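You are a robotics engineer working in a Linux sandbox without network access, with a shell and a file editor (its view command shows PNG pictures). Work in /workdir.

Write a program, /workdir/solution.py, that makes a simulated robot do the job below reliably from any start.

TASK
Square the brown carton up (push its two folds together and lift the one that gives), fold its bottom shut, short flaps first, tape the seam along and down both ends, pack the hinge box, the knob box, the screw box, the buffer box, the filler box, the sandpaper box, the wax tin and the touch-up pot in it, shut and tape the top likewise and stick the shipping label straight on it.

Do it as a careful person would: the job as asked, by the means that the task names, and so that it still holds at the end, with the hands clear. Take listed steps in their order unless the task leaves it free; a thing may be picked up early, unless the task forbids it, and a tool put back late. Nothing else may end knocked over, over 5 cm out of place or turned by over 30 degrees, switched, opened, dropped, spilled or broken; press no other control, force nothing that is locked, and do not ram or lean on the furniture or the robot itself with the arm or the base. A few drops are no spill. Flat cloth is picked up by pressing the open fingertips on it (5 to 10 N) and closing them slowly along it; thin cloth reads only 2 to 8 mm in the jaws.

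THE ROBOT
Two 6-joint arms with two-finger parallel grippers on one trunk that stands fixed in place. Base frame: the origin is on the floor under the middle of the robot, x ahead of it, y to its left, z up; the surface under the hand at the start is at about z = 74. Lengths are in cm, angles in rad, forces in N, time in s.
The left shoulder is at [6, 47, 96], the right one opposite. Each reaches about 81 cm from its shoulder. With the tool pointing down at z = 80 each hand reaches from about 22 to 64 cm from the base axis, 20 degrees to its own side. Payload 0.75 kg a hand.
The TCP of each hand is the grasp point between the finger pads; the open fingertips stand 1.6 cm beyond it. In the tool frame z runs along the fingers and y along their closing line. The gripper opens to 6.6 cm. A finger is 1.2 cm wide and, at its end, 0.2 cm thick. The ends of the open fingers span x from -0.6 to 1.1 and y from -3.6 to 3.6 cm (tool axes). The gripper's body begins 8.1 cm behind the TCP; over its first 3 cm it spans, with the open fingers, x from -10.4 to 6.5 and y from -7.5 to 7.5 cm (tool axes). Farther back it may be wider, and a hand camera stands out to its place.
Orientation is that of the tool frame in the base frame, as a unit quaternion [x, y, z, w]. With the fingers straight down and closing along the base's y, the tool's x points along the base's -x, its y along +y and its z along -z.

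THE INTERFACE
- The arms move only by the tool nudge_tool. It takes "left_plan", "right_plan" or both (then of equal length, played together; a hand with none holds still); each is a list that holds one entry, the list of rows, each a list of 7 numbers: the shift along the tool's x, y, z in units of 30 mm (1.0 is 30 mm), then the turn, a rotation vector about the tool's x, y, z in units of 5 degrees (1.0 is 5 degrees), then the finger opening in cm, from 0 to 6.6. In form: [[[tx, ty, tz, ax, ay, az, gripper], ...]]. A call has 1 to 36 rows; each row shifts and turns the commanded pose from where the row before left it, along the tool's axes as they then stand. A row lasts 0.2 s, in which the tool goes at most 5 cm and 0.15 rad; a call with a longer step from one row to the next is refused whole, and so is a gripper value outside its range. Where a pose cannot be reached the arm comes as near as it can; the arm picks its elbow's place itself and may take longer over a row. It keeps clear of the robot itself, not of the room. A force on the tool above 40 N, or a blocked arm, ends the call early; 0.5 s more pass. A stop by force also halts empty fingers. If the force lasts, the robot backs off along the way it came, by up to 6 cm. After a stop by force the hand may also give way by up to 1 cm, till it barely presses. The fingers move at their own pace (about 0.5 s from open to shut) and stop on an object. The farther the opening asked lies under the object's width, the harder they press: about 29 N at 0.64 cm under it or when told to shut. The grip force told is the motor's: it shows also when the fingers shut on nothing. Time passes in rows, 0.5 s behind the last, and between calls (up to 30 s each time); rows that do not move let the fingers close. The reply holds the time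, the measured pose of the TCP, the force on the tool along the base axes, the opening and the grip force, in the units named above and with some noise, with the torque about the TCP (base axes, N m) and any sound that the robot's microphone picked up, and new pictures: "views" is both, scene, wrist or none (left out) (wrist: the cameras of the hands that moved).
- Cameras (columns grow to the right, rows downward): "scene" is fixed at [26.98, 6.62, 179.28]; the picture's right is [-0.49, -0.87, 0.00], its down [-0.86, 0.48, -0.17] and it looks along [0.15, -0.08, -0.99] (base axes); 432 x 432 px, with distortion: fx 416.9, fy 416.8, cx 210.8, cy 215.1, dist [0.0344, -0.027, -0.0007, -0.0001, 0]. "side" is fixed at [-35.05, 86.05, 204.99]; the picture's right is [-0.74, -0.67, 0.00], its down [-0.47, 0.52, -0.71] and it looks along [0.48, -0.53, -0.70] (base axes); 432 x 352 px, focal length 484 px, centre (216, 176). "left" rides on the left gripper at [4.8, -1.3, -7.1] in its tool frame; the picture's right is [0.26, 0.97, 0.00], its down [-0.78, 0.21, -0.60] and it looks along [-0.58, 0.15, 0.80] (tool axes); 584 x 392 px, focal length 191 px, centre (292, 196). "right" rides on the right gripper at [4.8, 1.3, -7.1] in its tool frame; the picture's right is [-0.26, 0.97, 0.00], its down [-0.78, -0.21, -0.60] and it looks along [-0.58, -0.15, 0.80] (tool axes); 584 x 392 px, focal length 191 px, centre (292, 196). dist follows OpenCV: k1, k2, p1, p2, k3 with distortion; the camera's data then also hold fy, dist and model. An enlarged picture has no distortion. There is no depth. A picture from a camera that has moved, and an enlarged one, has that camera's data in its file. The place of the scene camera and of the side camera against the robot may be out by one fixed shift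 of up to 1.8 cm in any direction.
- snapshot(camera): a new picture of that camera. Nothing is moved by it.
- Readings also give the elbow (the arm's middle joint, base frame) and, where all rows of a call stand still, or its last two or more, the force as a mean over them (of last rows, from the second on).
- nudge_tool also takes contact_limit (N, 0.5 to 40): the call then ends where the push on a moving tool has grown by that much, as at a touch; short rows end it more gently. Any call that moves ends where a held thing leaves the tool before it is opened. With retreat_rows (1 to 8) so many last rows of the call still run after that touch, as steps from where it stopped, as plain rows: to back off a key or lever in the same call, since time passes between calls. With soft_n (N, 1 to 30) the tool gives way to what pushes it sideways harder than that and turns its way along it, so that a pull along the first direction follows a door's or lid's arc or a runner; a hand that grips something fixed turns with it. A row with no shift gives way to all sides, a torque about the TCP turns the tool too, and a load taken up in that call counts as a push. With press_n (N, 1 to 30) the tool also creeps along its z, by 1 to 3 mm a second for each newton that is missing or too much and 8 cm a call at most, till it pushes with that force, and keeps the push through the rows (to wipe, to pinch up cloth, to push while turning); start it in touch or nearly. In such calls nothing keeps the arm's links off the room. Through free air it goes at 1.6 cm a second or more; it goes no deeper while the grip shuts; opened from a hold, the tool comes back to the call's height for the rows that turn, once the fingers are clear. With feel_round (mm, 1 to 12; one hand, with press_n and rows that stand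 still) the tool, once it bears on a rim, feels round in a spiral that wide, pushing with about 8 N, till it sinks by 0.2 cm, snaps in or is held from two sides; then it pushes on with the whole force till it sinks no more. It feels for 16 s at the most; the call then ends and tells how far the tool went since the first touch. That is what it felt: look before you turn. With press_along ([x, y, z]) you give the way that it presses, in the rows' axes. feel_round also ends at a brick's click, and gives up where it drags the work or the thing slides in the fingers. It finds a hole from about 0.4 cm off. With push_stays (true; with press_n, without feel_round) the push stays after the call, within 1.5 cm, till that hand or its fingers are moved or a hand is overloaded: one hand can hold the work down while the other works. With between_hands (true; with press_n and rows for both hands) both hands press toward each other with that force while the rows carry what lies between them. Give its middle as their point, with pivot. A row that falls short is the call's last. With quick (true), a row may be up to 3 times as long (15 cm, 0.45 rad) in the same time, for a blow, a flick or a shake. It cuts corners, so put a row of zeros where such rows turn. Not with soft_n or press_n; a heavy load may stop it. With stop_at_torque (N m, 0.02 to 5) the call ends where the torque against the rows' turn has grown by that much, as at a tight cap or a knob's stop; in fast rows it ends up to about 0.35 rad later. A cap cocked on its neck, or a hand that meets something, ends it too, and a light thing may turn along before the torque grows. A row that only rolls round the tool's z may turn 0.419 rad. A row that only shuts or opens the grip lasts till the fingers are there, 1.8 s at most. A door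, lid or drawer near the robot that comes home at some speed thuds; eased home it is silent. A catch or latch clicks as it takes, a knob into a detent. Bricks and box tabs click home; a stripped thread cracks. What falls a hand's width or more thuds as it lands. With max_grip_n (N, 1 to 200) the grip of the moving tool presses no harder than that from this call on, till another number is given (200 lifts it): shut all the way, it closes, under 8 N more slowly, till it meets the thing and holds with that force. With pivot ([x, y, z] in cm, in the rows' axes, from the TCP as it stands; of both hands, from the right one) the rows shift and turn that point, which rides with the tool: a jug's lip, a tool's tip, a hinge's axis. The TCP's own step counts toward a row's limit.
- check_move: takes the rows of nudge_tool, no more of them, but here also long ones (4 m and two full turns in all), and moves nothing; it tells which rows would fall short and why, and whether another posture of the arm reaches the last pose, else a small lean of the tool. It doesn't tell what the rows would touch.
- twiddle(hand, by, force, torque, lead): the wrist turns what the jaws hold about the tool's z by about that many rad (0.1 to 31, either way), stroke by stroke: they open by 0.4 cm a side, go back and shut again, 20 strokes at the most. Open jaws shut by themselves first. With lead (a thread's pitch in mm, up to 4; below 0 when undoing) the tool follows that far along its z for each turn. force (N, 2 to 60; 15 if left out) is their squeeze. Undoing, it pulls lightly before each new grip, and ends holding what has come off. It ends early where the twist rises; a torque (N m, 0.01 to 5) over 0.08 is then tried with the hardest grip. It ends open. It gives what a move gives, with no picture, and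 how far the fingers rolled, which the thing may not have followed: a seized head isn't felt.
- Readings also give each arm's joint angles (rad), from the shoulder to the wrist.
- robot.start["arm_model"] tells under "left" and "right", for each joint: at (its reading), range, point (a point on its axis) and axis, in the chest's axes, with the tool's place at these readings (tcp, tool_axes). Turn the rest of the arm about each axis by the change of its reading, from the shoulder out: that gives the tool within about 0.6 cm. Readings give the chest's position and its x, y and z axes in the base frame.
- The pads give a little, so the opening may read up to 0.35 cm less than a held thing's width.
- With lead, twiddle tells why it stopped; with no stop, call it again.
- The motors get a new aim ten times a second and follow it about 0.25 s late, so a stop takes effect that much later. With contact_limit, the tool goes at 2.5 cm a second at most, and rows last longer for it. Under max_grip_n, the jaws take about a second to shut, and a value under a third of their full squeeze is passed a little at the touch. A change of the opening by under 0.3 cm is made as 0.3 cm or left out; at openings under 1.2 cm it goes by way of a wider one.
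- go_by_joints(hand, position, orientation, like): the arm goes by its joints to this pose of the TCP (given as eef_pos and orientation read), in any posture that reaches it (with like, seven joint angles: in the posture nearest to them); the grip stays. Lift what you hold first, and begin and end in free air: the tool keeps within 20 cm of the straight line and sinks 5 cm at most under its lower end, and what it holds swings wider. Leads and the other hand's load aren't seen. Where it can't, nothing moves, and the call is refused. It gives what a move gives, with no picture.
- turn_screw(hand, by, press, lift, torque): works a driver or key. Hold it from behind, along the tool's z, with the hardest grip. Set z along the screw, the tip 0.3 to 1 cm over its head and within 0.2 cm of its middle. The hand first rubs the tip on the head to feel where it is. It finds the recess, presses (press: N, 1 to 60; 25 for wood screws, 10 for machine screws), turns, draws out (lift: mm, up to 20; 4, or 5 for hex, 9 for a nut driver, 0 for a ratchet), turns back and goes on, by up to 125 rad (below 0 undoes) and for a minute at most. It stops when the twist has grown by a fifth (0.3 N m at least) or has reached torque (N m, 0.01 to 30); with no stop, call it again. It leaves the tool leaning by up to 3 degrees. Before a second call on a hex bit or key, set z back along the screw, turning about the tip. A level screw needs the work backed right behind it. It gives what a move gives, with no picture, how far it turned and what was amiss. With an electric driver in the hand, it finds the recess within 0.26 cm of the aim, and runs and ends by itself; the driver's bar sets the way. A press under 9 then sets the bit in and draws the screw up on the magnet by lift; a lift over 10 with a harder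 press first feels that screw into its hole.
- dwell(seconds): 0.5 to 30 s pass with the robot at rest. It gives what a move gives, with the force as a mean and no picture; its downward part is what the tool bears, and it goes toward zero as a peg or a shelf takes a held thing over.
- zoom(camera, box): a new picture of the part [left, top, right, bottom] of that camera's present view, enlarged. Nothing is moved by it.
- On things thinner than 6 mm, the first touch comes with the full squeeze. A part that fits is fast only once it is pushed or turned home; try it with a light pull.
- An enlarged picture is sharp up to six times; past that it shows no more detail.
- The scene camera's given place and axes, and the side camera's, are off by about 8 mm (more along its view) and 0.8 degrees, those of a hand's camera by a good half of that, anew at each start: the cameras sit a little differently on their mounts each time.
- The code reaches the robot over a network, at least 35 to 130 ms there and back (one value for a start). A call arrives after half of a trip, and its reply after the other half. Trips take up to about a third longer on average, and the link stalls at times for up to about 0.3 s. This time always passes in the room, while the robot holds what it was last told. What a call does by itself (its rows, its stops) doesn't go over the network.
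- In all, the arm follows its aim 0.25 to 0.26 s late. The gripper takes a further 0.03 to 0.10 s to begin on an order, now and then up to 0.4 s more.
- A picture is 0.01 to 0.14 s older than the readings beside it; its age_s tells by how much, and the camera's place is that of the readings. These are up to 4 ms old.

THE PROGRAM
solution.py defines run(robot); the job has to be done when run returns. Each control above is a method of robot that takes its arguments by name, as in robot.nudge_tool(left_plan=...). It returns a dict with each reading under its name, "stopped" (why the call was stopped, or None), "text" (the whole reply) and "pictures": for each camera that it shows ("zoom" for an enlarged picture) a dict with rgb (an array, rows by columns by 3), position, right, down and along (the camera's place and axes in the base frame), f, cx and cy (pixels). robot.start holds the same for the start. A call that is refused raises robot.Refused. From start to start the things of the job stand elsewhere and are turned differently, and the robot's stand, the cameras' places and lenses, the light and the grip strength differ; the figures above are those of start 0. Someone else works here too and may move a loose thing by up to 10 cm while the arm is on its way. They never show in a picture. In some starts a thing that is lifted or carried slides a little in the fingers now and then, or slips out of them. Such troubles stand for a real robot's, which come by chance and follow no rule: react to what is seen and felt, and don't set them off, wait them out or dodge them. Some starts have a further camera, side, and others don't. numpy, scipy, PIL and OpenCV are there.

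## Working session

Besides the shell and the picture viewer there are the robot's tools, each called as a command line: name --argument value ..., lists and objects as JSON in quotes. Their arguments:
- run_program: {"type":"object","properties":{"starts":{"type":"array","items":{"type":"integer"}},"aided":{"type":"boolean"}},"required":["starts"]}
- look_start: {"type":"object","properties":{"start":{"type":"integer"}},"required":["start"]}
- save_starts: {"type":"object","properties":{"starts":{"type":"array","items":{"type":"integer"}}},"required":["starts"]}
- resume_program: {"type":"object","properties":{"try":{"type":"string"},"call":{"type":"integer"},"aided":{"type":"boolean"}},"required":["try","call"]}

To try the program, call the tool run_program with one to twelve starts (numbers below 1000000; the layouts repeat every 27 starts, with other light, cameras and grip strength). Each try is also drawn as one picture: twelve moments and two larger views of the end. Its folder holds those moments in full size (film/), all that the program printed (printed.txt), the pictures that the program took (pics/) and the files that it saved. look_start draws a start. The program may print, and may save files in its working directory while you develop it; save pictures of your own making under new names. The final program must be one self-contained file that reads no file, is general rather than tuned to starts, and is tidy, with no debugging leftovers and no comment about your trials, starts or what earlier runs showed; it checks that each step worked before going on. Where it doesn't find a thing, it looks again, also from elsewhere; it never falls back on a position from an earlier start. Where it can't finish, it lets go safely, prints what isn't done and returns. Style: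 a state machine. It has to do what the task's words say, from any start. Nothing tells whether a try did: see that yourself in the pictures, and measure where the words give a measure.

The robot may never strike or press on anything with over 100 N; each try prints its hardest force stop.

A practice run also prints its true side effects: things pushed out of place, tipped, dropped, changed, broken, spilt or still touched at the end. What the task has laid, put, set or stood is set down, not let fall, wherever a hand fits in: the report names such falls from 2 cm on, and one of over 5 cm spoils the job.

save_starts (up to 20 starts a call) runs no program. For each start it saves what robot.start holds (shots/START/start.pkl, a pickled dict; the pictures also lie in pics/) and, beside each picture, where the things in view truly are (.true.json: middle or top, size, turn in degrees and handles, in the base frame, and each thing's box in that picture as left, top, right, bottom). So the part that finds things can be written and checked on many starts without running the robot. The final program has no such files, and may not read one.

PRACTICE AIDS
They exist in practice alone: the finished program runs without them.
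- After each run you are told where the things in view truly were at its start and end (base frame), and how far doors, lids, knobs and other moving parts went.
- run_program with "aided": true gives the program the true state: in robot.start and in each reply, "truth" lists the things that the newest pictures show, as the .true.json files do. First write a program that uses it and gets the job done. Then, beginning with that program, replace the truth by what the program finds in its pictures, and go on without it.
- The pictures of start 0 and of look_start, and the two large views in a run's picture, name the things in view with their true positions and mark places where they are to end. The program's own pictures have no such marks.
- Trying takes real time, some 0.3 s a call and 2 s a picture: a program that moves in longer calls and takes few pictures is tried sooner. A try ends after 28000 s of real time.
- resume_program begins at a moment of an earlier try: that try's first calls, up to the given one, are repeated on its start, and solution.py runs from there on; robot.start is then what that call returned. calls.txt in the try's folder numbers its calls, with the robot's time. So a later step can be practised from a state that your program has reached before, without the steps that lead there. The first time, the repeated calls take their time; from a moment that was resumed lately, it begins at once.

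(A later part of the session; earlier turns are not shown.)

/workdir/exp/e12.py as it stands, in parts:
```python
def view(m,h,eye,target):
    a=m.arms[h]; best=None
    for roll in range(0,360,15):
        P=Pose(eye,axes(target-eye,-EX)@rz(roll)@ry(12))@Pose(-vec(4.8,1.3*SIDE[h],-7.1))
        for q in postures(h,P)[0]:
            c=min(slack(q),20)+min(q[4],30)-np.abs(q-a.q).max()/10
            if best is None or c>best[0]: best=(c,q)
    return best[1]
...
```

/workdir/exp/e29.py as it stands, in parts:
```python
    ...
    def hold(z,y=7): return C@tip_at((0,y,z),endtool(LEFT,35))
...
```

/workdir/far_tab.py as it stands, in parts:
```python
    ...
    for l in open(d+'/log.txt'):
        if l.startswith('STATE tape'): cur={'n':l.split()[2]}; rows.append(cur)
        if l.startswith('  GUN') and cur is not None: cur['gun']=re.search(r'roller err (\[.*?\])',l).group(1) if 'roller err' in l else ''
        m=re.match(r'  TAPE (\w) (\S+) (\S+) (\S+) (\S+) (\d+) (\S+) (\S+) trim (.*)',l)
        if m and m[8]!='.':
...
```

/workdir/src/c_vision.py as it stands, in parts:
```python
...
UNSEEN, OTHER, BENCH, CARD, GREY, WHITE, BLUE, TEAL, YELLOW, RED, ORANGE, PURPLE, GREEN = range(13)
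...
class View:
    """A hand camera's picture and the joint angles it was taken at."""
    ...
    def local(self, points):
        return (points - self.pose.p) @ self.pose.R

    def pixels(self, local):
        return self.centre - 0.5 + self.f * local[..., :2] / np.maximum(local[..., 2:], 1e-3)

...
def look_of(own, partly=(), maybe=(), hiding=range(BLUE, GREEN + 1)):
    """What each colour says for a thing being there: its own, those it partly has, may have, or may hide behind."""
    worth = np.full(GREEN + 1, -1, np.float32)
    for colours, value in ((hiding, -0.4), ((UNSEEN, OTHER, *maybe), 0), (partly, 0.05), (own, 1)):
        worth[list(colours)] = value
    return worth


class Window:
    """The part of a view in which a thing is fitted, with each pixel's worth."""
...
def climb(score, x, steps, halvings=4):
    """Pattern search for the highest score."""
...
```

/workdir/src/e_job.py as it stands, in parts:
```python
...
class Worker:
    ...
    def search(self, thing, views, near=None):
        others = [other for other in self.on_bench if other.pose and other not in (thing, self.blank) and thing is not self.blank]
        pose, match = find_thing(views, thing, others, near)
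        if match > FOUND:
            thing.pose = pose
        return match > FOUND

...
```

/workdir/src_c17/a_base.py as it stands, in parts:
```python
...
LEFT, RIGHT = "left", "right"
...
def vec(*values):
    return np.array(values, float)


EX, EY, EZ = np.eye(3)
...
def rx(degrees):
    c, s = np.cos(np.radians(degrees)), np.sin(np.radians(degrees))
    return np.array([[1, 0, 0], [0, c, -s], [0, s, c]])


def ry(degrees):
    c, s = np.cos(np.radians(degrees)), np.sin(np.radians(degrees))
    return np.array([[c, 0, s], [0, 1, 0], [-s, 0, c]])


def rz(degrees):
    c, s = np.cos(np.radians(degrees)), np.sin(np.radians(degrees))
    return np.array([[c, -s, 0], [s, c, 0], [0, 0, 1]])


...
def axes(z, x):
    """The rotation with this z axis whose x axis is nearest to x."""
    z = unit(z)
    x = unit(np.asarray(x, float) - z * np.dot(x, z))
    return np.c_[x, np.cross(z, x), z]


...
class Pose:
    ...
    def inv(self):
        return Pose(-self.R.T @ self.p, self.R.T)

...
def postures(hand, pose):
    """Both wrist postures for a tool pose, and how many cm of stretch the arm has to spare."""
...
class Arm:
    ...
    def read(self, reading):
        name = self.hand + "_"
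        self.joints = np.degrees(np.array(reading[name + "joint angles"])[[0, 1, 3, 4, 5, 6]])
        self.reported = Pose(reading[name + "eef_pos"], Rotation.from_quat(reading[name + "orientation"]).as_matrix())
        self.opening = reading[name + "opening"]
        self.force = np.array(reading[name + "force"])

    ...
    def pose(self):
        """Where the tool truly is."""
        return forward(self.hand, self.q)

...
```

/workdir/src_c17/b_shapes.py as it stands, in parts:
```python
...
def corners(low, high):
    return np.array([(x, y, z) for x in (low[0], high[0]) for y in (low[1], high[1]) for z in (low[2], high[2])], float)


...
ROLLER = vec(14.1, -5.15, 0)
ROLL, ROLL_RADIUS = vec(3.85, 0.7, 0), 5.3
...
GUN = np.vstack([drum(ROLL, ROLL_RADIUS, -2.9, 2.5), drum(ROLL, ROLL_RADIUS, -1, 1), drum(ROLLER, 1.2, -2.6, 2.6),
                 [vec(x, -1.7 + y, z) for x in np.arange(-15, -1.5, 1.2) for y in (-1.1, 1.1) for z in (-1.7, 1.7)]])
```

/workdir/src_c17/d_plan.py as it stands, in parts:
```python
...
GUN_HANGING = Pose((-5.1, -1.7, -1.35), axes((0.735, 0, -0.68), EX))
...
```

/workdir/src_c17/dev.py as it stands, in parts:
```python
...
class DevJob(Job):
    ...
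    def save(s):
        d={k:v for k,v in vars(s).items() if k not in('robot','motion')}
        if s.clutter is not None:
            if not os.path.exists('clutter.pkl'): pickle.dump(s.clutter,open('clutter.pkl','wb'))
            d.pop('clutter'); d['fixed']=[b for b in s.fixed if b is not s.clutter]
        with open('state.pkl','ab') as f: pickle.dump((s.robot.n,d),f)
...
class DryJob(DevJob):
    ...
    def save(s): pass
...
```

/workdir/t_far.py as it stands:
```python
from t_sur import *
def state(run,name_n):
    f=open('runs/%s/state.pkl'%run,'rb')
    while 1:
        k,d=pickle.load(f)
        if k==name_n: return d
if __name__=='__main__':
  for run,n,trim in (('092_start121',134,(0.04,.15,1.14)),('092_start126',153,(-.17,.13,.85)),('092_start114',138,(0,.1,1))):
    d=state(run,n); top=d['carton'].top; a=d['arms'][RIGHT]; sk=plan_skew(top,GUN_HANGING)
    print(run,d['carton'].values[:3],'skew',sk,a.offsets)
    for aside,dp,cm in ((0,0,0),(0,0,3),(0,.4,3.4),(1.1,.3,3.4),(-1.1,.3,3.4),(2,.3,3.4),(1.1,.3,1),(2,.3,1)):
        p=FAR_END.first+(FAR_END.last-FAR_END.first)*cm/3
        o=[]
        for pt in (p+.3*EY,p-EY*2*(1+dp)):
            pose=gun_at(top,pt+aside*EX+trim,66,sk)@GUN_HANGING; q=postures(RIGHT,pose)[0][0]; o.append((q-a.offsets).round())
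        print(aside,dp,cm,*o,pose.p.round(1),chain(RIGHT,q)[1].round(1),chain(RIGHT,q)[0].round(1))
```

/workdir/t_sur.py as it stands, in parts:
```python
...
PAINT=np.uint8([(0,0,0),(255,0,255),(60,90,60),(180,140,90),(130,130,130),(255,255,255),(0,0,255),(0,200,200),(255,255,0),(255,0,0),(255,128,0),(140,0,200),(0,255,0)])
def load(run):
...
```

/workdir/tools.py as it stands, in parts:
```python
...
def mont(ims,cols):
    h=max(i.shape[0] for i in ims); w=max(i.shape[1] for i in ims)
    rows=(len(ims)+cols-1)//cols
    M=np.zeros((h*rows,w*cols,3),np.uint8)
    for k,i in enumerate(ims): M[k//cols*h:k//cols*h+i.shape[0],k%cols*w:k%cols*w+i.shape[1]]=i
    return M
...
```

View /workdir/v/a.png

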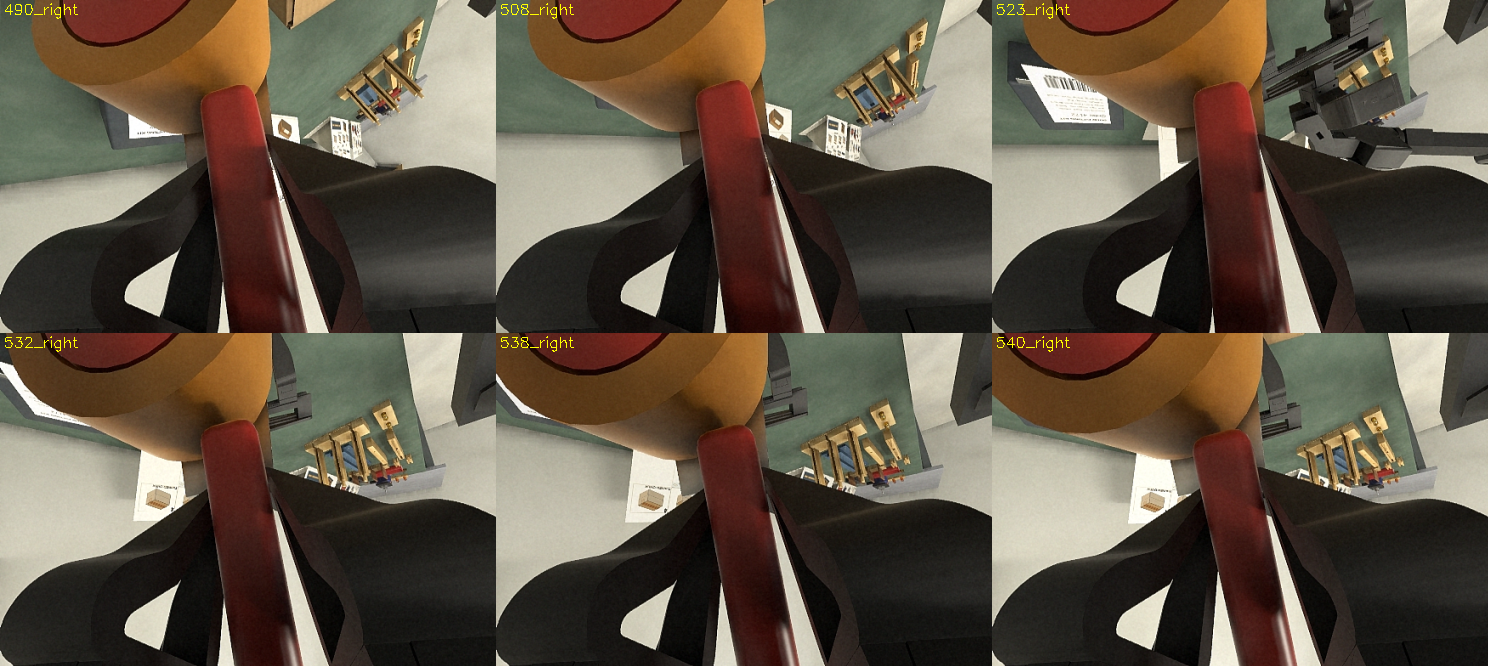

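```bash
cd /workdir; sed -n 238,262p src/c_vision.py; grep -n "def fit_hanging_gun" -A16 src/c_vision.py; grep -n "^class Gun" -B1 -A22 src/*.py | cut -d- -f3- | cut -c1-200; grep -n "^def drum\|^def brick\|^def box\|^def patch" -A6 src/b_shapes.py; cat runs/092_start133/pics/490_right.json | head -c 600
```

```text
    windows = [window for window in windows[:most] if window.own > 15]
    if not windows:
        return np.array(starts[0], float), 0

    def score(x):
        shapes = model(x)
        return sum(window.score(shapes) for window in windows) - prior(x)

    rough = max((climb(score, x, steps, 1) for x in starts), key=lambda found: found[0])[1]
    x = climb(score, rough, np.array(steps) / 2, 3)[1]
    own, alien, known, area, spill, ring = sum(window.tally(model(x)) for window in windows)
    known = max(known, area / 3, 1)
    return x, min(1, 2.5 * own / known) - 2 * alien / known - 1.5 * spill / max(ring, 1)


def spots(views, look, z, size, near=None):
    """The likeliest places on the plane z for a thing of about this size, best first."""
    grid = np.stack(np.meshgrid(np.arange(14, 86, 0.5), np.arange(-70, 60, 0.5), [z], indexing="ij"), axis=-1)[:, :, 0]
    total, seen = 0, 0.5
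    for view in views:
        colours = view.colour_at(grid)
        total, seen = total + (look[colours] == 1), seen + (colours != UNSEEN)
    plan = np.float32(total / seen)
    likely = cv2.GaussianBlur(plan, (0, 0), size * 0.4 + 2) - cv2.GaussianBlur(plan, (0, 0), size * 1.2 + 3)
    if near is not None:
308:def fit_hanging_gun(views, gun, tool, hanging):
309-    """The tool's pose in the frame of the gun that it holds, and how well that matches."""
310-    def changed(x):
311-        return (Pose(ROLL + x[:3], ry(x[3])) @ Pose(-ROLL)).inv() @ hanging
312-
313-    def model(x):
314-        pose = tool @ changed(x).inv() @ Pose(-GUN_HIGH * EZ)
315-        return [pose @ shape for shape in (*gun.shapes, gun.band)]
316-
317-    x, match = fit(views, gun.look, model, [(0, 0, 0, 0), (0, 0, -2.5, 15)], (0.8, 0.6, 0.8, 3), margin=6,
318-                   prior=lambda x: 15 * ((x / vec(1.5, 0.7, 3, 6)) ** 2).sum())
319-    return changed(x), match
320-
321-
322-def seeming_rise(views, thing):
323-    """By how much the thing seems to stand above the bench."""
324-    def model(x):

src/c_vision.py:373:class Gun(Thing):
    def __init__(self):
        shapes = [drum(ROLL, ROLL_RADIUS, 0.3, 5.4), corners((-15, -3, 1.2), (-1.9, -0.5, 4.6))]
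        super().__init__("tape gun", look_of([RED, ORANGE], maybe=[CARD]), shapes, ROLL + EZ * 5, 10,
                         range(-180, 180, 30), (1.2, 1.2, 10))
        self.band = np.vstack([drum(ROLLER, 1.2, 0.5, 5.3), [(8.7, 2.9, 0.5), (8.7, 2.9, 5.3)]])

    def blocks(self):
        return super().blocks() + [Block.around(self.name, self.pose, corners((7, -6.4, 0), (15.4, -1, 5.8)))]


class Label(Thing):
    """The label on its feeder; x runs from its free end into the feeder."""

    def __init__(self):
        sheet = corners((-LABEL_LONG, -LABEL_WIDE, FEEDER_HIGH), (LABEL_LONG, LABEL_WIDE, FEEDER_HIGH))[::2]
        super().__init__("shipping label", look_of([WHITE], [GREY]), [sheet], EZ * FEEDER_HIGH, 8, range(-60, 90, 30))

    def blocks(self):
        return [Block.around("label feeder", self.pose, corners((-3.3, -6, 0), (8.5, 6, FEEDER_HIGH))), *super().blocks()]


CARTON_LOOK = look_of([CARD], maybe=[ORANGE, YELLOW])
69:def patch(x0, x1, y0, y1):
70-    """Points that cover a level rectangle."""
71-    return np.array([(x, y, 0) for x in np.linspace(x0, x1, int((x1 - x0) / 1.5) + 2)
72-                     for y in np.linspace(y0, y1, int((y1 - y0) / 1.5) + 2)])
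73-
74-
75:def drum(centre, radius, low, high):
76-    return np.array([centre + radius * rz(a)[:, 0] + z * EZ for a in range(0, 360, 20) for z in (low, high)])
77-
78-
79-def flap_pose(top, end, side, degrees):
80-    """Frame on the hinge of the flap at an end or a side (-1 or 1): z along the flap, x out of its outer face."""
81-    hinge = Pose(vec(side * WIDE, end * LONG, 0.3 * abs(side)), rz(heading((side, end))))
{"position": [49.14, -27.73, 99.85], "right": [-0.6092, 0.646, 0.46], "down": [0.5074, -0.1284, 0.8521], "along": [0.6095, 0.7525, -0.2495], "f": 190.6, "cx": 292.0, "cy": 196.0, "age_s": 0.122}
```

```bash
cd /workdir; cat > t_hold.py <<'E'
from t_far import *
import re,copy
def passes(run):
    P=sorted(glob.glob('runs/%s/pics/*_right.png'%run),key=lambda p:int(p.split('/')[-1].split('_')[0]))
    def held(p):
        a=cv2.imread(p)[120:300,250:300].astype(int); return ((a[...,2]>1.8*a[...,1])&(a[...,2]>40)).mean()>.6
    P=[p for p in P if held(p)]; out=[]
    for l in open('runs/%s/log.txt'%run):
        if l.startswith('STATE tape'): out.append(dict(n=int(l.split()[2]),rows=[]))
        if l.startswith('  GUN'): out[-1]['dp']=np.array(re.search(r'\[(.*?)\]',l).group(1).split(),float)
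        m=re.match(r'  TAPE (\w) (\S+) (\S+) (\S+) (\S+) (\d+) (\S+) (\S+) trim',l)
        if m and m[8]!='.': out[-1]['rows'].append([m[1]+m[2],float(m[3]),m[5]=='RIP',vec(*map(float,m[8].replace('L','').split(',')))])
    if sum(len(o['rows']) for o in out)!=len(P): return []
    for o in out:
        d=state(run,o['n']); o['top']=d['carton'].top; a=d['arms'][RIGHT]; o['gun']=d['gun']
        seat=a.reported.inv()
        for r in o['rows']:
            p=pic(P.pop(0)); b=copy.copy(a); cam=Pose(p['position'],axes(p['along'],p['right']))
            b.reported=cam@SEAT(run).inv(); b.joints=postures(RIGHT,b.reported)[0][0]; r.append(View(b,p))
    return [o for o in out if o['rows']]
@lru_cache
def SEAT(run):
    a=pickle.load(open('runs/%s/state.pkl'%run,'rb'))[1]['arms'][RIGHT]; p=pic('runs/%s/pics/000_right.png'%run)
    return a.reported.inv()@Pose(p['position'],axes(p['along'],p['right']))
if __name__=='__main__':
    D={}
    for run in sorted(glob.glob('runs/09[12]_start*')):
        D[run[5:]]=passes(run[5:]); print(run,[len(o['rows']) for o in D[run[5:]]])
    pickle.dump(D,open('/tmp/hold.pkl','wb'))
    ims=[]
    for run,k,i in (('092_start133',1,0),('092_start133',1,14),('092_start126',0,0),('092_start126',0,9),('092_start114',0,1),('092_start128',0,5)):
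        o=D[run][k]; v=o['rows'][i][4]; im=PAINT[v.colours].copy(); G=v.arm.pose@GUN_HANGING.inv()
        for c,r,z in ((ROLL,5.3,2.5),(ROLL,3.5,2.5),(ROLL,5.3,-2.5)):
            pts=v.pixels(v.local(G@np.array([c+r*rz(a)[:,0]+z*EZ for a in range(0,360,5)]))); cv2.polylines(im,[np.int32(np.clip(pts,-2000,2000))],True,(0,255,255),1)
        for y in(-3,-.5): cv2.polylines(im,[np.int32(v.pixels(v.local(G@np.array([(-1.9,y,1.7),(-7,y,1.7)]))))],False,(0,255,255),1)
        ims.append(im)
    save('a',mont(ims,3),.85)
E
time python3 t_hold.py 2>&1 | tr '\n' ' '
```

```text
runs/091_start60 [20, 30] runs/091_start62 [] runs/091_start65 [] runs/091_start66 [16] runs/091_start69 [] runs/091_start70 [12] runs/091_start71 [15] runs/091_start75 [] runs/091_start78 [13] runs/091_start80 [15] runs/091_start83 [13] runs/091_start86 [] runs/092_start108 [12] runs/092_start110 [14] runs/092_start112 [11] runs/092_start114 [] runs/092_start117 [13] runs/092_start119 [] runs/092_start121 [13, 19, 19] runs/092_start123 [11] runs/092_start126 [] runs/092_start128 [] runs/092_start131 [] runs/092_start133 [14, 22, 13] Traceback (most recent call last):   File "/workdir/t_hold.py", line 32, in <module>     o=D[run][k]; v=o['rows'][i][4]; im=PAINT[v.colours].copy(); G=v.arm.pose@GUN_HANGING.inv()       ~~~~~~^^^ IndexError: list index out of range 
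real	0m20.189s
user	0m18.581s
sys	0m1.491s
```

View /workdir/v/a.png

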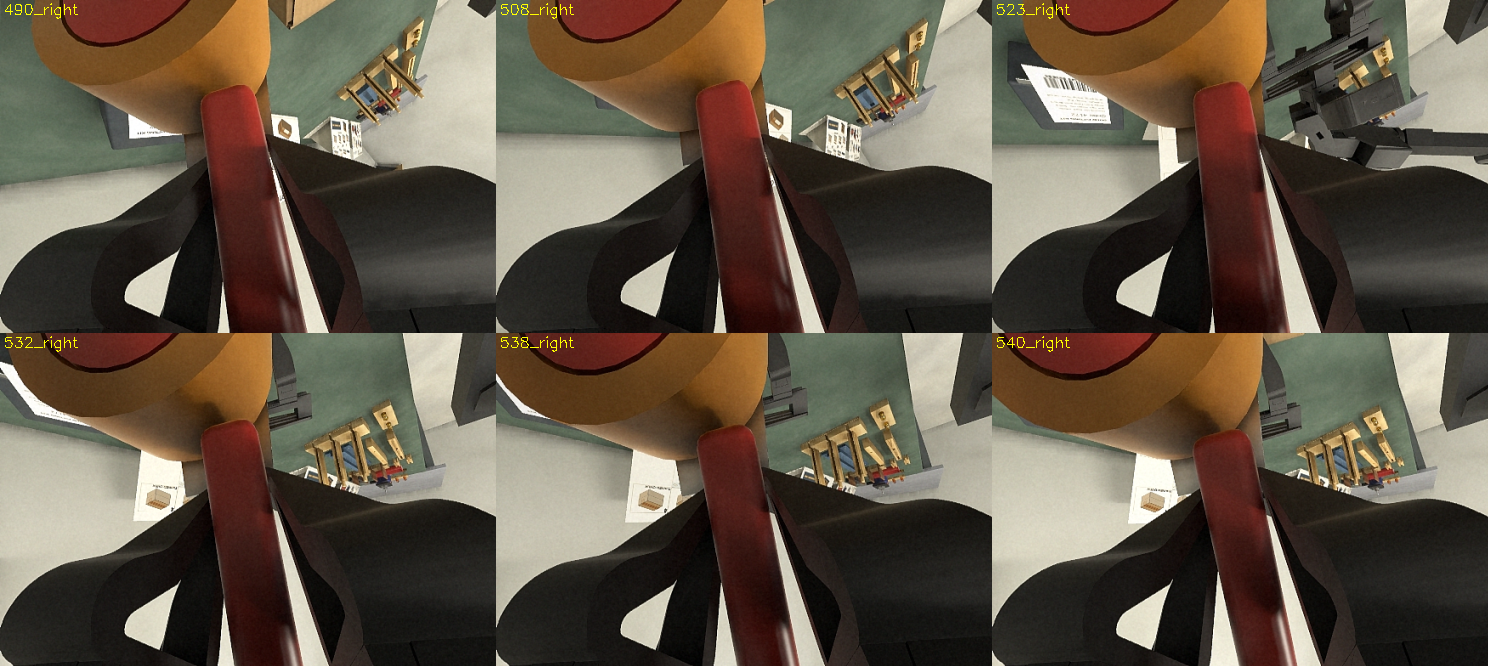

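```bash
cd /workdir; python3 - <<'E'
s=open('t_hold.py').read()
s=s.replace("a=cv2.imread(p)[120:300,250:300].astype(int); return ((a[...,2]>1.8*a[...,1])&(a[...,2]>40)).mean()>.6","a=cv2.imread(p)[150:380,220:380].astype(int); return ((a[...,2]>1.9*a[...,1])&(a[...,2]>22)).mean()>.25")
open('t_hold.py','w').write(s)
E
time python3 t_hold.py 2>&1 | tr '\n' ' '
```

```text
runs/091_start60 [20, 30] runs/091_start62 [] runs/091_start65 [] runs/091_start66 [16] runs/091_start69 [] runs/091_start70 [12] runs/091_start71 [15] runs/091_start75 [11] runs/091_start78 [13] runs/091_start80 [15] runs/091_start83 [13] runs/091_start86 [] runs/092_start108 [12] runs/092_start110 [14] runs/092_start112 [11] runs/092_start114 [] runs/092_start117 [13] runs/092_start119 [] runs/092_start121 [13, 19, 19] runs/092_start123 [] runs/092_start126 [21, 20, 19] runs/092_start128 [] runs/092_start131 [] runs/092_start133 [14, 22, 13] Traceback (most recent call last):   File "/workdir/t_hold.py", line 32, in <module>     o=D[run][k]; v=o['rows'][i][4]; im=PAINT[v.colours].copy(); G=v.arm.pose@GUN_HANGING.inv()       ~~~~~~^^^ IndexError: list index out of range 
real	0m22.424s
user	0m21.269s
sys	0m1.353s
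```

View /workdir/v/a.png

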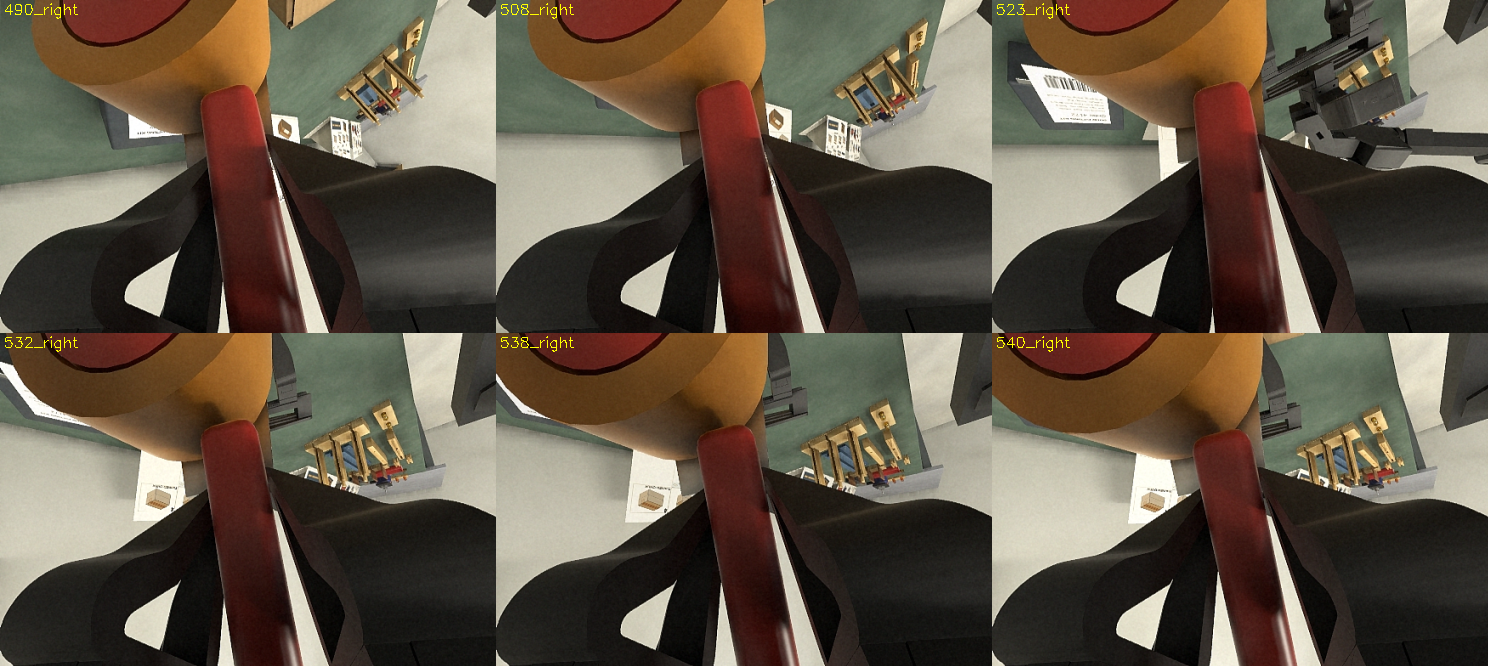

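```bash
cd /workdir; python3 - <<'E'
s=open('t_hold.py').read()
s=s.replace("a=cv2.imread(p)[150:380,220:380].astype(int); return ((a[...,2]>1.9*a[...,1])&(a[...,2]>22)).mean()>.25","""a=cv2.imread(p)[150:380,220:380].astype(int); j=json.load(open(p[:-3]+'json')); r=Pose(j['position'],axes(j['along'],j['right']))@SEAT(run).inv()@GUN_HANGING.inv()@ROLLER
        return ((a[...,2]>1.7*a[...,1])&(a[...,2]>18)).mean()>.13 and np.hypot(r[0]-36,r[1]+9)<19 and 80<r[2]<99""")
s=s.replace("o=D[run][k];","if not D[run]: continue\n        o=D[run][k];")
open('t_hold.py','w').write(s)
E
rm v/a.png; time python3 t_hold.py 2>&1 | tr '\n' ' '
```

```text
runs/091_start60 [20, 30] runs/091_start62 [18] runs/091_start65 [12] runs/091_start66 [16] runs/091_start69 [18, 11] runs/091_start70 [12] runs/091_start71 [15] runs/091_start75 [11] runs/091_start78 [13] runs/091_start80 [15] runs/091_start83 [13] runs/091_start86 [] runs/092_start108 [12] runs/092_start110 [14] runs/092_start112 [11] runs/092_start114 [17, 22, 13] runs/092_start117 [13] runs/092_start119 [12] runs/092_start121 [13, 19, 19] runs/092_start123 [11] runs/092_start126 [21, 20, 19] runs/092_start128 [14, 25, 22, 24, 29] runs/092_start131 [] runs/092_start133 [14, 22, 13] 
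real	0m34.821s
user	0m31.932s
sys	0m2.484s
```

View /workdir/v/a.png

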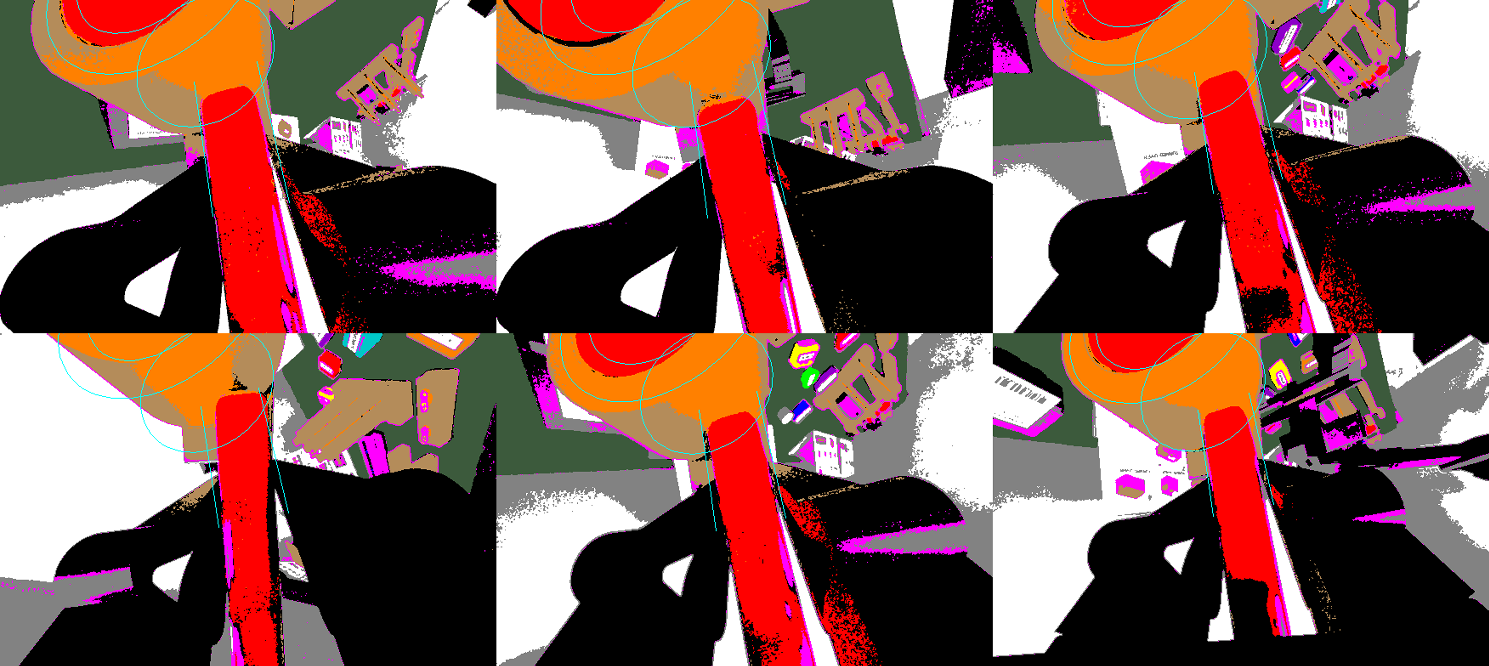

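```bash
cd /workdir; cat > t_hold2.py <<'E'
from t_far import *
D=pickle.load(open('/tmp/hold.pkl','rb'))
def ring(r,*zs): return np.array([ROLL+r*rz(a)[:,0]+z*EZ for a in range(0,360,10) for z in zs])
BODY=[ring(5.3,-2.5,2.5)]; REDS=[ring(3.75,2.55),corners((-9,-2.8,-1.4),(-2.2,-.7,1.5))]
HANDLE=REDS[1]
def seat_of(x): return Pose(GUN_HANGING.p+vec(x[0],x[4],x[1]),ry(x[2])@rz(x[3])@rx(x[5]))@Pose(-GUN_HANGING.p)
def fit_seat(view,x0,steps=(.3,.3,2,2,0,0),w=(.6,.6,8,6,.3,3)):
    tool=view.arm.pose@GUN_HANGING.inv(); view.pose=view.arm.pose@view.seat@view.arm.mount
    pts=tool@np.vstack(BODY+REDS)
    W=[Window(view,look,pts,1) for look in(look_of([ORANGE,RED,CARD],hiding=()),look_of([RED],hiding=()))]
    def score(x):
        G=tool@seat_of(x)
        return (W[0].score([G@s for s in BODY+[HANDLE]])+W[1].score([G@s for s in REDS]))/W[0].weight-30*((np.array(x)/w)**2).sum()
    s,x=climb(score,x0,steps,3); return x
if __name__=='__main__':
    R={}
    for run,ps in D.items():
        for k,o in enumerate(ps):
            x=np.zeros(6); rows=[]
            for name,aside,rip,true,v in o['rows']:
                x=fit_seat(v,x); T=o['top'].inv()@v.arm.pose@GUN_HANGING.inv()
                rows.append((name,aside,rip,true,x,T@ROLLER,T@seat_of(x)@ROLLER))
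            R[run,k]=rows
    pickle.dump(R,open('/tmp/hold2.pkl','wb'))
    for key in (('092_start133',1),('092_start126',0),('092_start128',1),('092_start110',0)):
        print(key)
        for name,aside,rip,true,x,a,b in R[key][:17]: print(' ',name,aside,'*' if rip else '-',true[:3].round(1),x[:4].round(1),'nom',(a-true[:3]).round(1),'fit',(b-true[:3]).round(1))
E
time python3 t_hold2.py | tr -s ' '
```

```text
('092_start133', 1)
 N0 0.0 * [ -0.3 -13.4 -3.7] [-0.6 0.3 0. 0.5] nom [-0.2 0.2 -0.4] fit [-0.5 -0.2 0.1]
 N1 0.0 - [ -0.3 -13.5 -2.9] [-0.7 0.3 0. 0.5] nom [-0.3 0.3 -0.3] fit [-0.5 -0.1 0.3]
 N2 0.0 - [ -0.5 -13.4 -1.8] [-0.7 0.3 0. 0.5] nom [-0.1 0.2 -0.3] fit [-0.4 -0.1 0.3]
 N3 0.0 - [ -0.5 -13.3 -0.8] [-0.6 0.3 0. 0.5] nom [-0.3 0.1 -0.3] fit [-0.6 -0.2 0.2]
 N2 0.0 - [ -0.6 -13.4 -2. ] [-0.6 0.3 -0.2 1.5] nom [-0.1 0.6 -0.1] fit [-0.5 -0.1 0.3]
 N2 1.1 - [ 0.6 -13.5 -2.1] [-0.5 0.2 -0.8 1.5] nom [-0.1 0.6 -0. ] fit [-0.6 -0. 0.3]
 N2 -1.1 - [ -1.5 -13.5 -1.9] [-0.6 0.2 -1. 1. ] nom [-0.2 0.6 -0. ] fit [-0.7 0.1 0.4]
 N2 2.0 - [ 1.7 -13.3 -2.2] [-0.5 0.2 -0.8 1.8] nom [-0.3 0.4 0. ] fit [-0.8 -0.3 0.2]
 S0 0.0 * [ -0.1 -13.3 0.3] [-0.5 0.4 0.5 0.5] nom [-0.3 0.1 -0.1] fit [-0.5 -0.1 0.3]
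 S12 0.0 - [-0.3 0. 1.4] [-0.5 0.4 -0.8 -2. ] nom [ 0.3 -0.7 -0.5] fit [-0.3 -0.1 0.3]
 S19 0.0 - [-1.3 6.5 1.6] [-1. 0.6 -2. -2. ] nom [ 1.6 -0.6 -0.6] fit [0.4 0.2 0.5]
 S20 0.0 - [-1.7 7.5 1.5] [-1. 0.6 -3.5 -2. ] nom [ 2. -0.5 -0.5] fit [0.3 0.3 0.7]
 S19 0.0 - [-1.9 6.7 1.6] [-1. 0.4 -7.8 -3. ] nom [ 2.6 -0.5 -0.7] fit [-0.3 0.6 0.8]
 S19 1.1 - [-1.6 6.8 1.6] [-0.9 0.3 -9.8 -2.8] nom [ 3. -0.6 -0.8] fit [-0.5 0.5 0.7]
 S19 -1.1 - [-5.2 6.7 1.7] [ -0.7 -0. -15.2 -1.8] nom [ 4.2 -0.4 -1.3] fit [-0.6 0.4 0.5]
 S19 2.0 - [-2.9 6.7 1.8] [ -0.7 -0. -17.2 -1.8] nom [ 4.8 -0.4 -1.6] fit [-0.7 0.4 0.6]
 S22 0.0 - [-4.2 9.6 1.8] [ -0.6 -0.1 -17. -0.8] nom [ 4.7 -0.6 -1.4] fit [-0.6 0.2 0.5]
('092_start126', 0)
 N0 0.0 - [ -0.2 -13.9 -4.2] [-0.6 0.3 -1.8 2. ] nom [-0.4 1.1 0.6] fit [-1.3 0.3 0.9]
 N0 0.0 * [ 0.1 -13.7 -4.5] [-0.5 0.3 -2.2 4. ] nom [-0.5 1.5 0.9] fit [-1.6 0.1 0.8]
 N1 0.0 * [ -0.1 -13.7 -3.5] [-0.4 0.3 -2.5 4. ] nom [-0.4 1.5 1. ] fit [-1.5 0.1 0.9]
 N2 0.0 - [ -0.4 -13.7 -2.7] [-0.4 0.4 -0.8 4. ] nom [-0.2 1.5 1.2] fit [-0.9 0.1 1. ]
 N3 0.0 - [ -0.4 -13.8 -1.9] [-0.4 0.4 -1.8 4. ] nom [-0.4 1.7 1.4] fit [-1.4 0.4 1.2]
 S0 0.0 * [ -0.5 -11. 1.4] [-0.4 0.7 0. -2.2] nom [ 0.2 -0.3 0.4] fit [-0.5 0.3 1.2]
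 S12 0.0 * [-0.8 0.8 1.4] [-0.4 0.7 -1.5 -3.2] nom [ 0.7 -0.6 0.4] fit [-0.4 0.4 1.3]
 S20 0.0 - [-1. 8. 1.4] [-0.4 0.6 -4.5 -2.8] nom [ 1.5 -0.2 0.5] fit [-0.5 0.8 1.1]
 S23 0.0 * [-0.9 10.7 1.4] [-0.5 0.6 -4. -2.8] nom [1.3 0.2 0.6] fit [-0.6 1.3 1.1]
 F0 0.0 - [-2.2 13.8 -3. ] [-0.3 0.8 -2.5 -8.2] nom [ 3.1 -1.6 3.1] fit [2. 0.5 0.8]
 F1 0.0 - [-2.5 13.9 -4.2] [-0.3 0.7 -3.8 -8.8] nom [ 3.4 -1.9 3.4] fit [2. 0.4 0.9]
 F2 0.0 - [-2.5 14. -5.1] [-0.3 0.8 -3.8 -8.8] nom [ 3.7 -2.1 3.5] fit [2.2 0.2 1. ]
 F1 0.0 - [-3.3 14.3 -4.9] [-0.3 0.7 -1. -9.2] nom [ 4.4 -2.8 4. ] fit [ 3.8 -0.4 1.6]
 F1 1.1 - [-2.5 14.2 -5. ] [-0.3 0.7 -1. -9.2] nom [ 4.8 -2.9 4. ] fit [ 4.3 -0.5 1.6]
 F1 -1.1 - [-5. 14.2 -4.7] [-0.3 0.7 -2. -9.5] nom [ 4.9 -2.9 4. ] fit [ 4.1 -0.4 1.4]
 F1 2.0 - [-2.3 14.3 -4.7] [-0.3 0.7 -2. -9.5] nom [ 5.2 -3.1 4. ] fit [ 4.4 -0.6 1.5]
 F3 0.0 - [-4.1 14.3 -6.7] [-0.3 0.7 -2. -9.5] nom [ 5.2 -2.9 4. ] fit [ 4.4 -0.5 1.5]
('092_start128', 1)
 N0 0.0 * [ -0.7 -13.5 -3.2] [-0.8 0.3 2. 3. ] nom [-0.7 0.8 0.4] fit [-0.3 -0.3 0.6]
 N1 0.0 - [ -0.7 -13.7 -2.4] [-0.8 0.3 1.8 3.2] nom [-0.7 1.1 0.7] fit [-0.4 -0.1 0.9]
 N2 0.0 * [ -0.7 -13.7 -1.4] [-0.7 0.3 1.8 3.2] nom [-0.8 1.1 0.7] fit [-0.5 -0.1 0.8]
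 N3 0.0 - [ -0.9 -13.6 -0.6] [-0.7 0.4 2.2 2.8] nom [-0.8 0.9 0.8] fit [-0.4 -0.1 1. ]
 S0 0.0 * [ -0.7 -11.1 1.4] [-0.6 0.5 1.8 -0.2] nom [-0.3 -0.2 0.2] fit [-0.2 -0.3 0.8]
 S2 0.0 - [-1.5 -9.1 1.5] [-0.6 0.4 -0.2 -1.2] nom [ 0.1 -0.4 0.1] fit [-0.3 -0.2 0.8]
 S3 0.0 - [-1.5 -7.8 1.5] [-0.6 0.4 -0.2 -1.2] nom [ 0.2 -0.5 -0. ] fit [-0.3 -0.3 0.7]
 S2 0.0 - [-1.6 -9.2 1.4] [-0.6 0.5 0. -1.2] nom [ 0.1 -0.5 0.1] fit [-0.3 -0.2 0.8]
 S12 1.1 - [-0.6 1.2 1.6] [-0.6 0.4 -2. -1.2] nom [ 0.7 -0.6 -0.1] fit [-0.3 -0.3 0.7]
 S13 1.1 - [-0.6 1.8 1.6] [-0.5 0.4 -2.5 -1.2] nom [ 1. -0.6 -0.2] fit [-0.2 -0.2 0.6]
 S12 1.1 - [-0.7 0.7 1.5] [-0.6 0.4 -3. -1.2] nom [ 1. -0.4 -0. ] fit [-0.4 -0.1 0.8]
 S12 2.2 - [0.3 0.8 1.5] [-0.6 0.4 -3.2 -1.2] nom [ 1.1 -0.5 -0.1] fit [-0.4 -0.2 0.8]
 S12 0.0 - [-1.9 0.9 1.6] [-0.6 0.4 -3.2 -1.2] nom [ 1. -0.4 -0.1] fit [-0.5 -0.1 0.8]
 S12 3.1 - [0.8 1.1 1.6] [-0.5 0.3 -4. -1.2] nom [ 1.4 -0.6 -0.2] fit [-0.3 -0.3 0.7]
 S23 1.1 - [-0.9 11.9 1.5] [-0.5 0.3 -6.2 -0.8] nom [ 1.8 -0.6 -0.2] fit [-0.5 -0.1 0.6]
 S23.4 1.1 - [-1.2 12.4 1.3] [-0.5 0.3 -6.5 -0.8] nom [ 1.9 -0.3 -0.2] fit [-0.5 0.2 0.6]
 S23.4 2.2 - [ 0.1 12.1 1.5] [-0.5 0.3 -6.5 -0.2] nom [ 2. -0.4 -0.3] fit [-0.4 -0.1 0.5]
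('092_start110', 0)
 N0 0.0 * [ -0.1 -13.8 -3.4] [-0.6 0.3 1.2 0. ] nom [-0.9 0.6 0.6] fit [-0.7 0.5 1.2]
 N1 0.0 - [ -0. -13.8 -2.3] [-0.6 0.3 1.2 0. ] nom [-1. 0.7 0.7] fit [-0.8 0.5 1.3]
 N2 0.0 * [ -0.1 -13.8 -1.2] [-0.6 0.3 1.2 0. ] nom [-1. 0.7 0.6] fit [-0.8 0.5 1.1]
 N3 0.0 - [ -0.3 -13.7 -0.2] [-0.5 0.3 1.2 0. ] nom [-0.8 0.6 0.7] fit [-0.6 0.4 1.2]
 S0 0.0 - [ 0. -11.3 1.4] [-0.5 0.3 0.8 -1.8] nom [-0.8 0.1 0.6] fit [-0.8 0.5 1.3]
 S1 0.0 - [ -0.2 -10.7 1.4] [-0.5 0.3 1. -1.8] nom [-0.8 0.2 0.6] fit [-0.7 0.6 1.3]
 S0 0.0 * [ 0.1 -11.4 1.4] [-0.5 0.3 1. -1.8] nom [-1. 0.1 0.5] fit [-0.9 0.5 1.2]
 S2 0.0 - [-0. -9.7 1.4] [-0.5 0.3 1. -1.8] nom [-0.9 0.1 0.5] fit [-0.8 0.6 1.2]
 S12 0.0 * [0.1 0.7 1.5] [-0.5 0.3 1.5 -2. ] nom [-0.6 -0.2 0.4] fit [-0.4 0.4 1.1]
 S23 0.0 - [ 0.7 11.4 1.4] [-0.5 0.3 1. -2. ] nom [-0.5 0.3 0.5] fit [-0.5 1.1 0.9]
 F0 0.0 * [ 1. 13.3 -1.2] [-0.2 0.2 -0.8 -3. ] nom [-0.1 0.2 1. ] fit [-0.4 1. 0.3]
 F1 0.0 * [ 0.6 13.4 -2.5] [-0.3 0.2 -1.5 -4. ] nom [-0. 0. 1.3] fit [-0.5 1.1 0.2]
 F2 0.0 - [ 0.7 13.4 -3.3] [-0.2 0.1 -2.5 -4. ] nom [ 0.1 -0. 1.4] fit [-0.7 1.1 0.3]
 F3 0.0 * [ 0.8 13.4 -4.5] [-0.1 0.1 -2.2 -4. ] nom [ 0.2 -0.1 1.4] fit [-0.4 1. 0.3]
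real	0m8.482s
user	0m8.428s
sys	0m0.248s
```

```bash
cd /workdir; cat > t_hold3.py <<'E'
import t_hold2 as H
from t_hold2 import *
def table(steps,w,label):
    E={k:[] for k in('N','S0','S','F')}; R={}
    for run,ps in D.items():
        for k,o in enumerate(ps):
            if run[-3:] in('121','126') and k or run[-2:]=='60': continue
            x=np.zeros(6); rows=[]
            for name,aside,rip,true,v in o['rows']:
                x=fit_seat(v,x,steps,w); T=o['top'].inv()@v.arm.pose@GUN_HANGING.inv(); a=T@ROLLER-true[:3]; b=T@seat_of(x)@ROLLER-true[:3]
                rows.append((name,aside,rip,true,x,a,b))
            R[run,k]=rows
            for key in E:
                sel=[np.r_[r[5],r[6],r[4]] for r in rows if r[0][0]==key[0] and (key[0]!='S' or (float(r[0][1:])<10)==(key=='S0'))][:4]
                if sel: E[key].append(np.mean(sel,axis=0))
    print(label)
    for key,e in E.items():
        e=np.array(e); print(' ',key,len(e),'nom',e[:,:3].mean(0).round(1),e[:,:3].std(0).round(2),'fit',e[:,3:6].mean(0).round(1),e[:,3:6].std(0).round(2),'x',e[:,6:].mean(0).round(1),e[:,6:].std(0).round(1))
    return R
if __name__=='__main__':
    table((.3,.3,2,2,0,0),(.6,.6,8,6,.3,3),'4 dof')
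    R=table((.3,.3,2,2,0,2),(.6,.6,8,6,.3,6),'5 dof')
    table((.3,.3,2,2,.2,2),(.6,.6,8,6,.3,6),'6 dof')
    for name,aside,rip,true,x,a,b in R['092_start126',0][5:14]: print(' ',name,aside,true[:3].round(1),x.round(1),'nom',a.round(1),'fit',b.round(1))
    ims=[]
    for run,k,i in (('092_start133',1,0),('092_start133',1,14),('092_start126',0,0),('092_start126',0,10),('092_start114',0,1),('092_start121',0,9)):
        o=D[run][k]; v=o['rows'][i][4]; im=v.rgb.copy(); G=v.arm.pose@GUN_HANGING.inv()@seat_of(R[run,k][i][4])
        for s in BODY+REDS: cv2.polylines(im,[cv2.convexHull(np.int32(np.clip(v.pixels(v.local(G@s)),-2000,2000)))],True,(0,255,255),1)
        ims.append(im)
    save('a',mont(ims,3),.85)
E
time python3 t_hold3.py | tr -s ' '
```

```text
4 dof
 N 30 nom [-0.8 1. 0.5] [0.64 0.46 0.41] fit [-0.7 0.3 0.8] [0.55 0.53 0.43] x [-0.7 0.2 1. 1.6 0. 0. ] [0.1 0.2 1.9 1.4 0. 0. ]
 S0 30 nom [-0.6 0.4 0.2] [0.78 0.66 0.33] fit [-0.5 0.3 0.8] [0.38 0.62 0.4 ] x [-0.6 0.3 1.4 -0.1 0. 0. ] [0.1 0.2 1.7 1.2 0. 0. ]
 S 30 nom [0.2 0.2 0. ] [1.06 0.65 0.38] fit [-0.3 0.5 0.7] [0.35 0.58 0.32] x [-0.6 0.3 -0.4 -1. 0. 0. ] [0.2 0.2 3.3 1.3 0. 0. ]
 F 29 nom [ 1.3 -0.7 1.3] [1.39 0.77 0.9 ] fit [0. 0.5 0.5] [0.56 0.51 0.24] x [-0.4 0.2 -3.6 -3.1 0. 0. ] [0.2 0.3 3.6 2.7 0. 0. ]
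5 dof
 N 30 nom [-0.8 1. 0.5] [0.64 0.46 0.41] fit [-1.1 0.3 0.8] [0.45 0.55 0.38] x [-0.6 0.2 0.1 1.5 0. -1.1] [0.1 0.2 1.9 1.4 0. 1.3]
 S0 30 nom [-0.6 0.4 0.2] [0.78 0.66 0.33] fit [-0.8 0.4 0.8] [0.41 0.62 0.36] x [-0.6 0.3 0.4 -0.3 0. -1.3] [0.1 0.2 2.1 1. 0. 1.2]
 S 30 nom [0.2 0.2 0. ] [1.06 0.65 0.38] fit [-0.5 0.6 0.7] [0.37 0.6 0.33] x [-0.6 0.3 -1.1 -1.1 0. -0.9] [0.2 0.2 3. 1.2 0. 1.1]
 F 29 nom [ 1.3 -0.7 1.3] [1.39 0.77 0.9 ] fit [-0. 0.5 0.5] [0.7 0.51 0.3 ] x [-0.4 0.2 -3.8 -3.1 0. 0.1] [0.2 0.3 3.4 2.5 0. 1.3]
6 dof
 N 30 nom [-0.8 1. 0.5] [0.64 0.46 0.41] fit [-0.9 0.3 0.8] [0.55 0.52 0.39] x [-0.6 0.2 0.5 1.5 0.1 -0.7] [0.1 0.2 2.4 1.3 0.1 1.8]
 S0 30 nom [-0.6 0.4 0.2] [0.78 0.66 0.33] fit [-0.3 0.3 0.8] [0.47 0.62 0.35] x [-0.6 0.3 1.7 -0.4 0.2 0.1] [0.2 0.2 2.3 0.9 0.1 1.4]
 S 30 nom [0.2 0.2 0. ] [1.06 0.65 0.38] fit [0.1 0.4 0.7] [0.39 0.61 0.33] x [-0.6 0.3 0.7 -1.1 0.2 0.6] [0.2 0.2 2.9 1. 0.1 0.8]
 F 29 nom [ 1.3 -0.7 1.3] [1.39 0.77 0.9 ] fit [0.6 0.4 0.6] [0.69 0.52 0.29] x [-0.4 0.2 -2.1 -3.6 0.3 2.5] [0.3 0.3 3.9 2.5 0.1 1.6]
 S0 0.0 [ -0.5 -11. 1.4] [-0.4 0.7 -0.5 -2.8 0. -1.5] nom [ 0.2 -0.3 0.4] fit [-0.8 0.4 1.2]
 S12 0.0 [-0.8 0.8 1.4] [-0.3 0.7 -2. -3.5 0. -2.8] nom [ 0.7 -0.6 0.4] fit [-0.8 0.4 1.2]
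 S20 0.0 [-1. 8. 1.4] [-0.4 0.7 -4.8 -3.5 0. -1.8] nom [ 1.5 -0.2 0.5] fit [-0.8 1. 1.2]
 S23 0.0 [-0.9 10.7 1.4] [-0.6 0.8 -2.2 -3. 0. -1.5] nom [1.3 0.2 0.6] fit [-0.3 1.3 1.2]
 F0 0.0 [-2.2 13.8 -3. ] [-0.3 0.7 -2.8 -8. 0. 0. ] nom [ 3.1 -1.6 3.1] fit [1.9 0.4 0.8]
 F1 0.0 [-2.5 13.9 -4.2] [-0.3 0.8 -4.2 -9. 0. -0.2] nom [ 3.4 -1.9 3.4] fit [1.8 0.5 0.8]
 F2 0.0 [-2.5 14. -5.1] [-0.3 0.8 -4.2 -9. 0. -0.2] nom [ 3.7 -2.1 3.5] fit [2.1 0.3 0.9]
 F1 0.0 [-3.3 14.3 -4.9] [-0.3 0.7 -3. -9.5 0. 0.5] nom [ 4.4 -2.8 4. ] fit [ 3.3 -0.3 1.4]
 F1 1.1 [-2.5 14.2 -5. ] [-0.3 0.7 -4. -9.8 0. 0.8] nom [ 4.8 -2.9 4. ] fit [ 3.4 -0.3 1.3]
real	0m24.254s
user	0m24.189s
sys	0m0.256s
```

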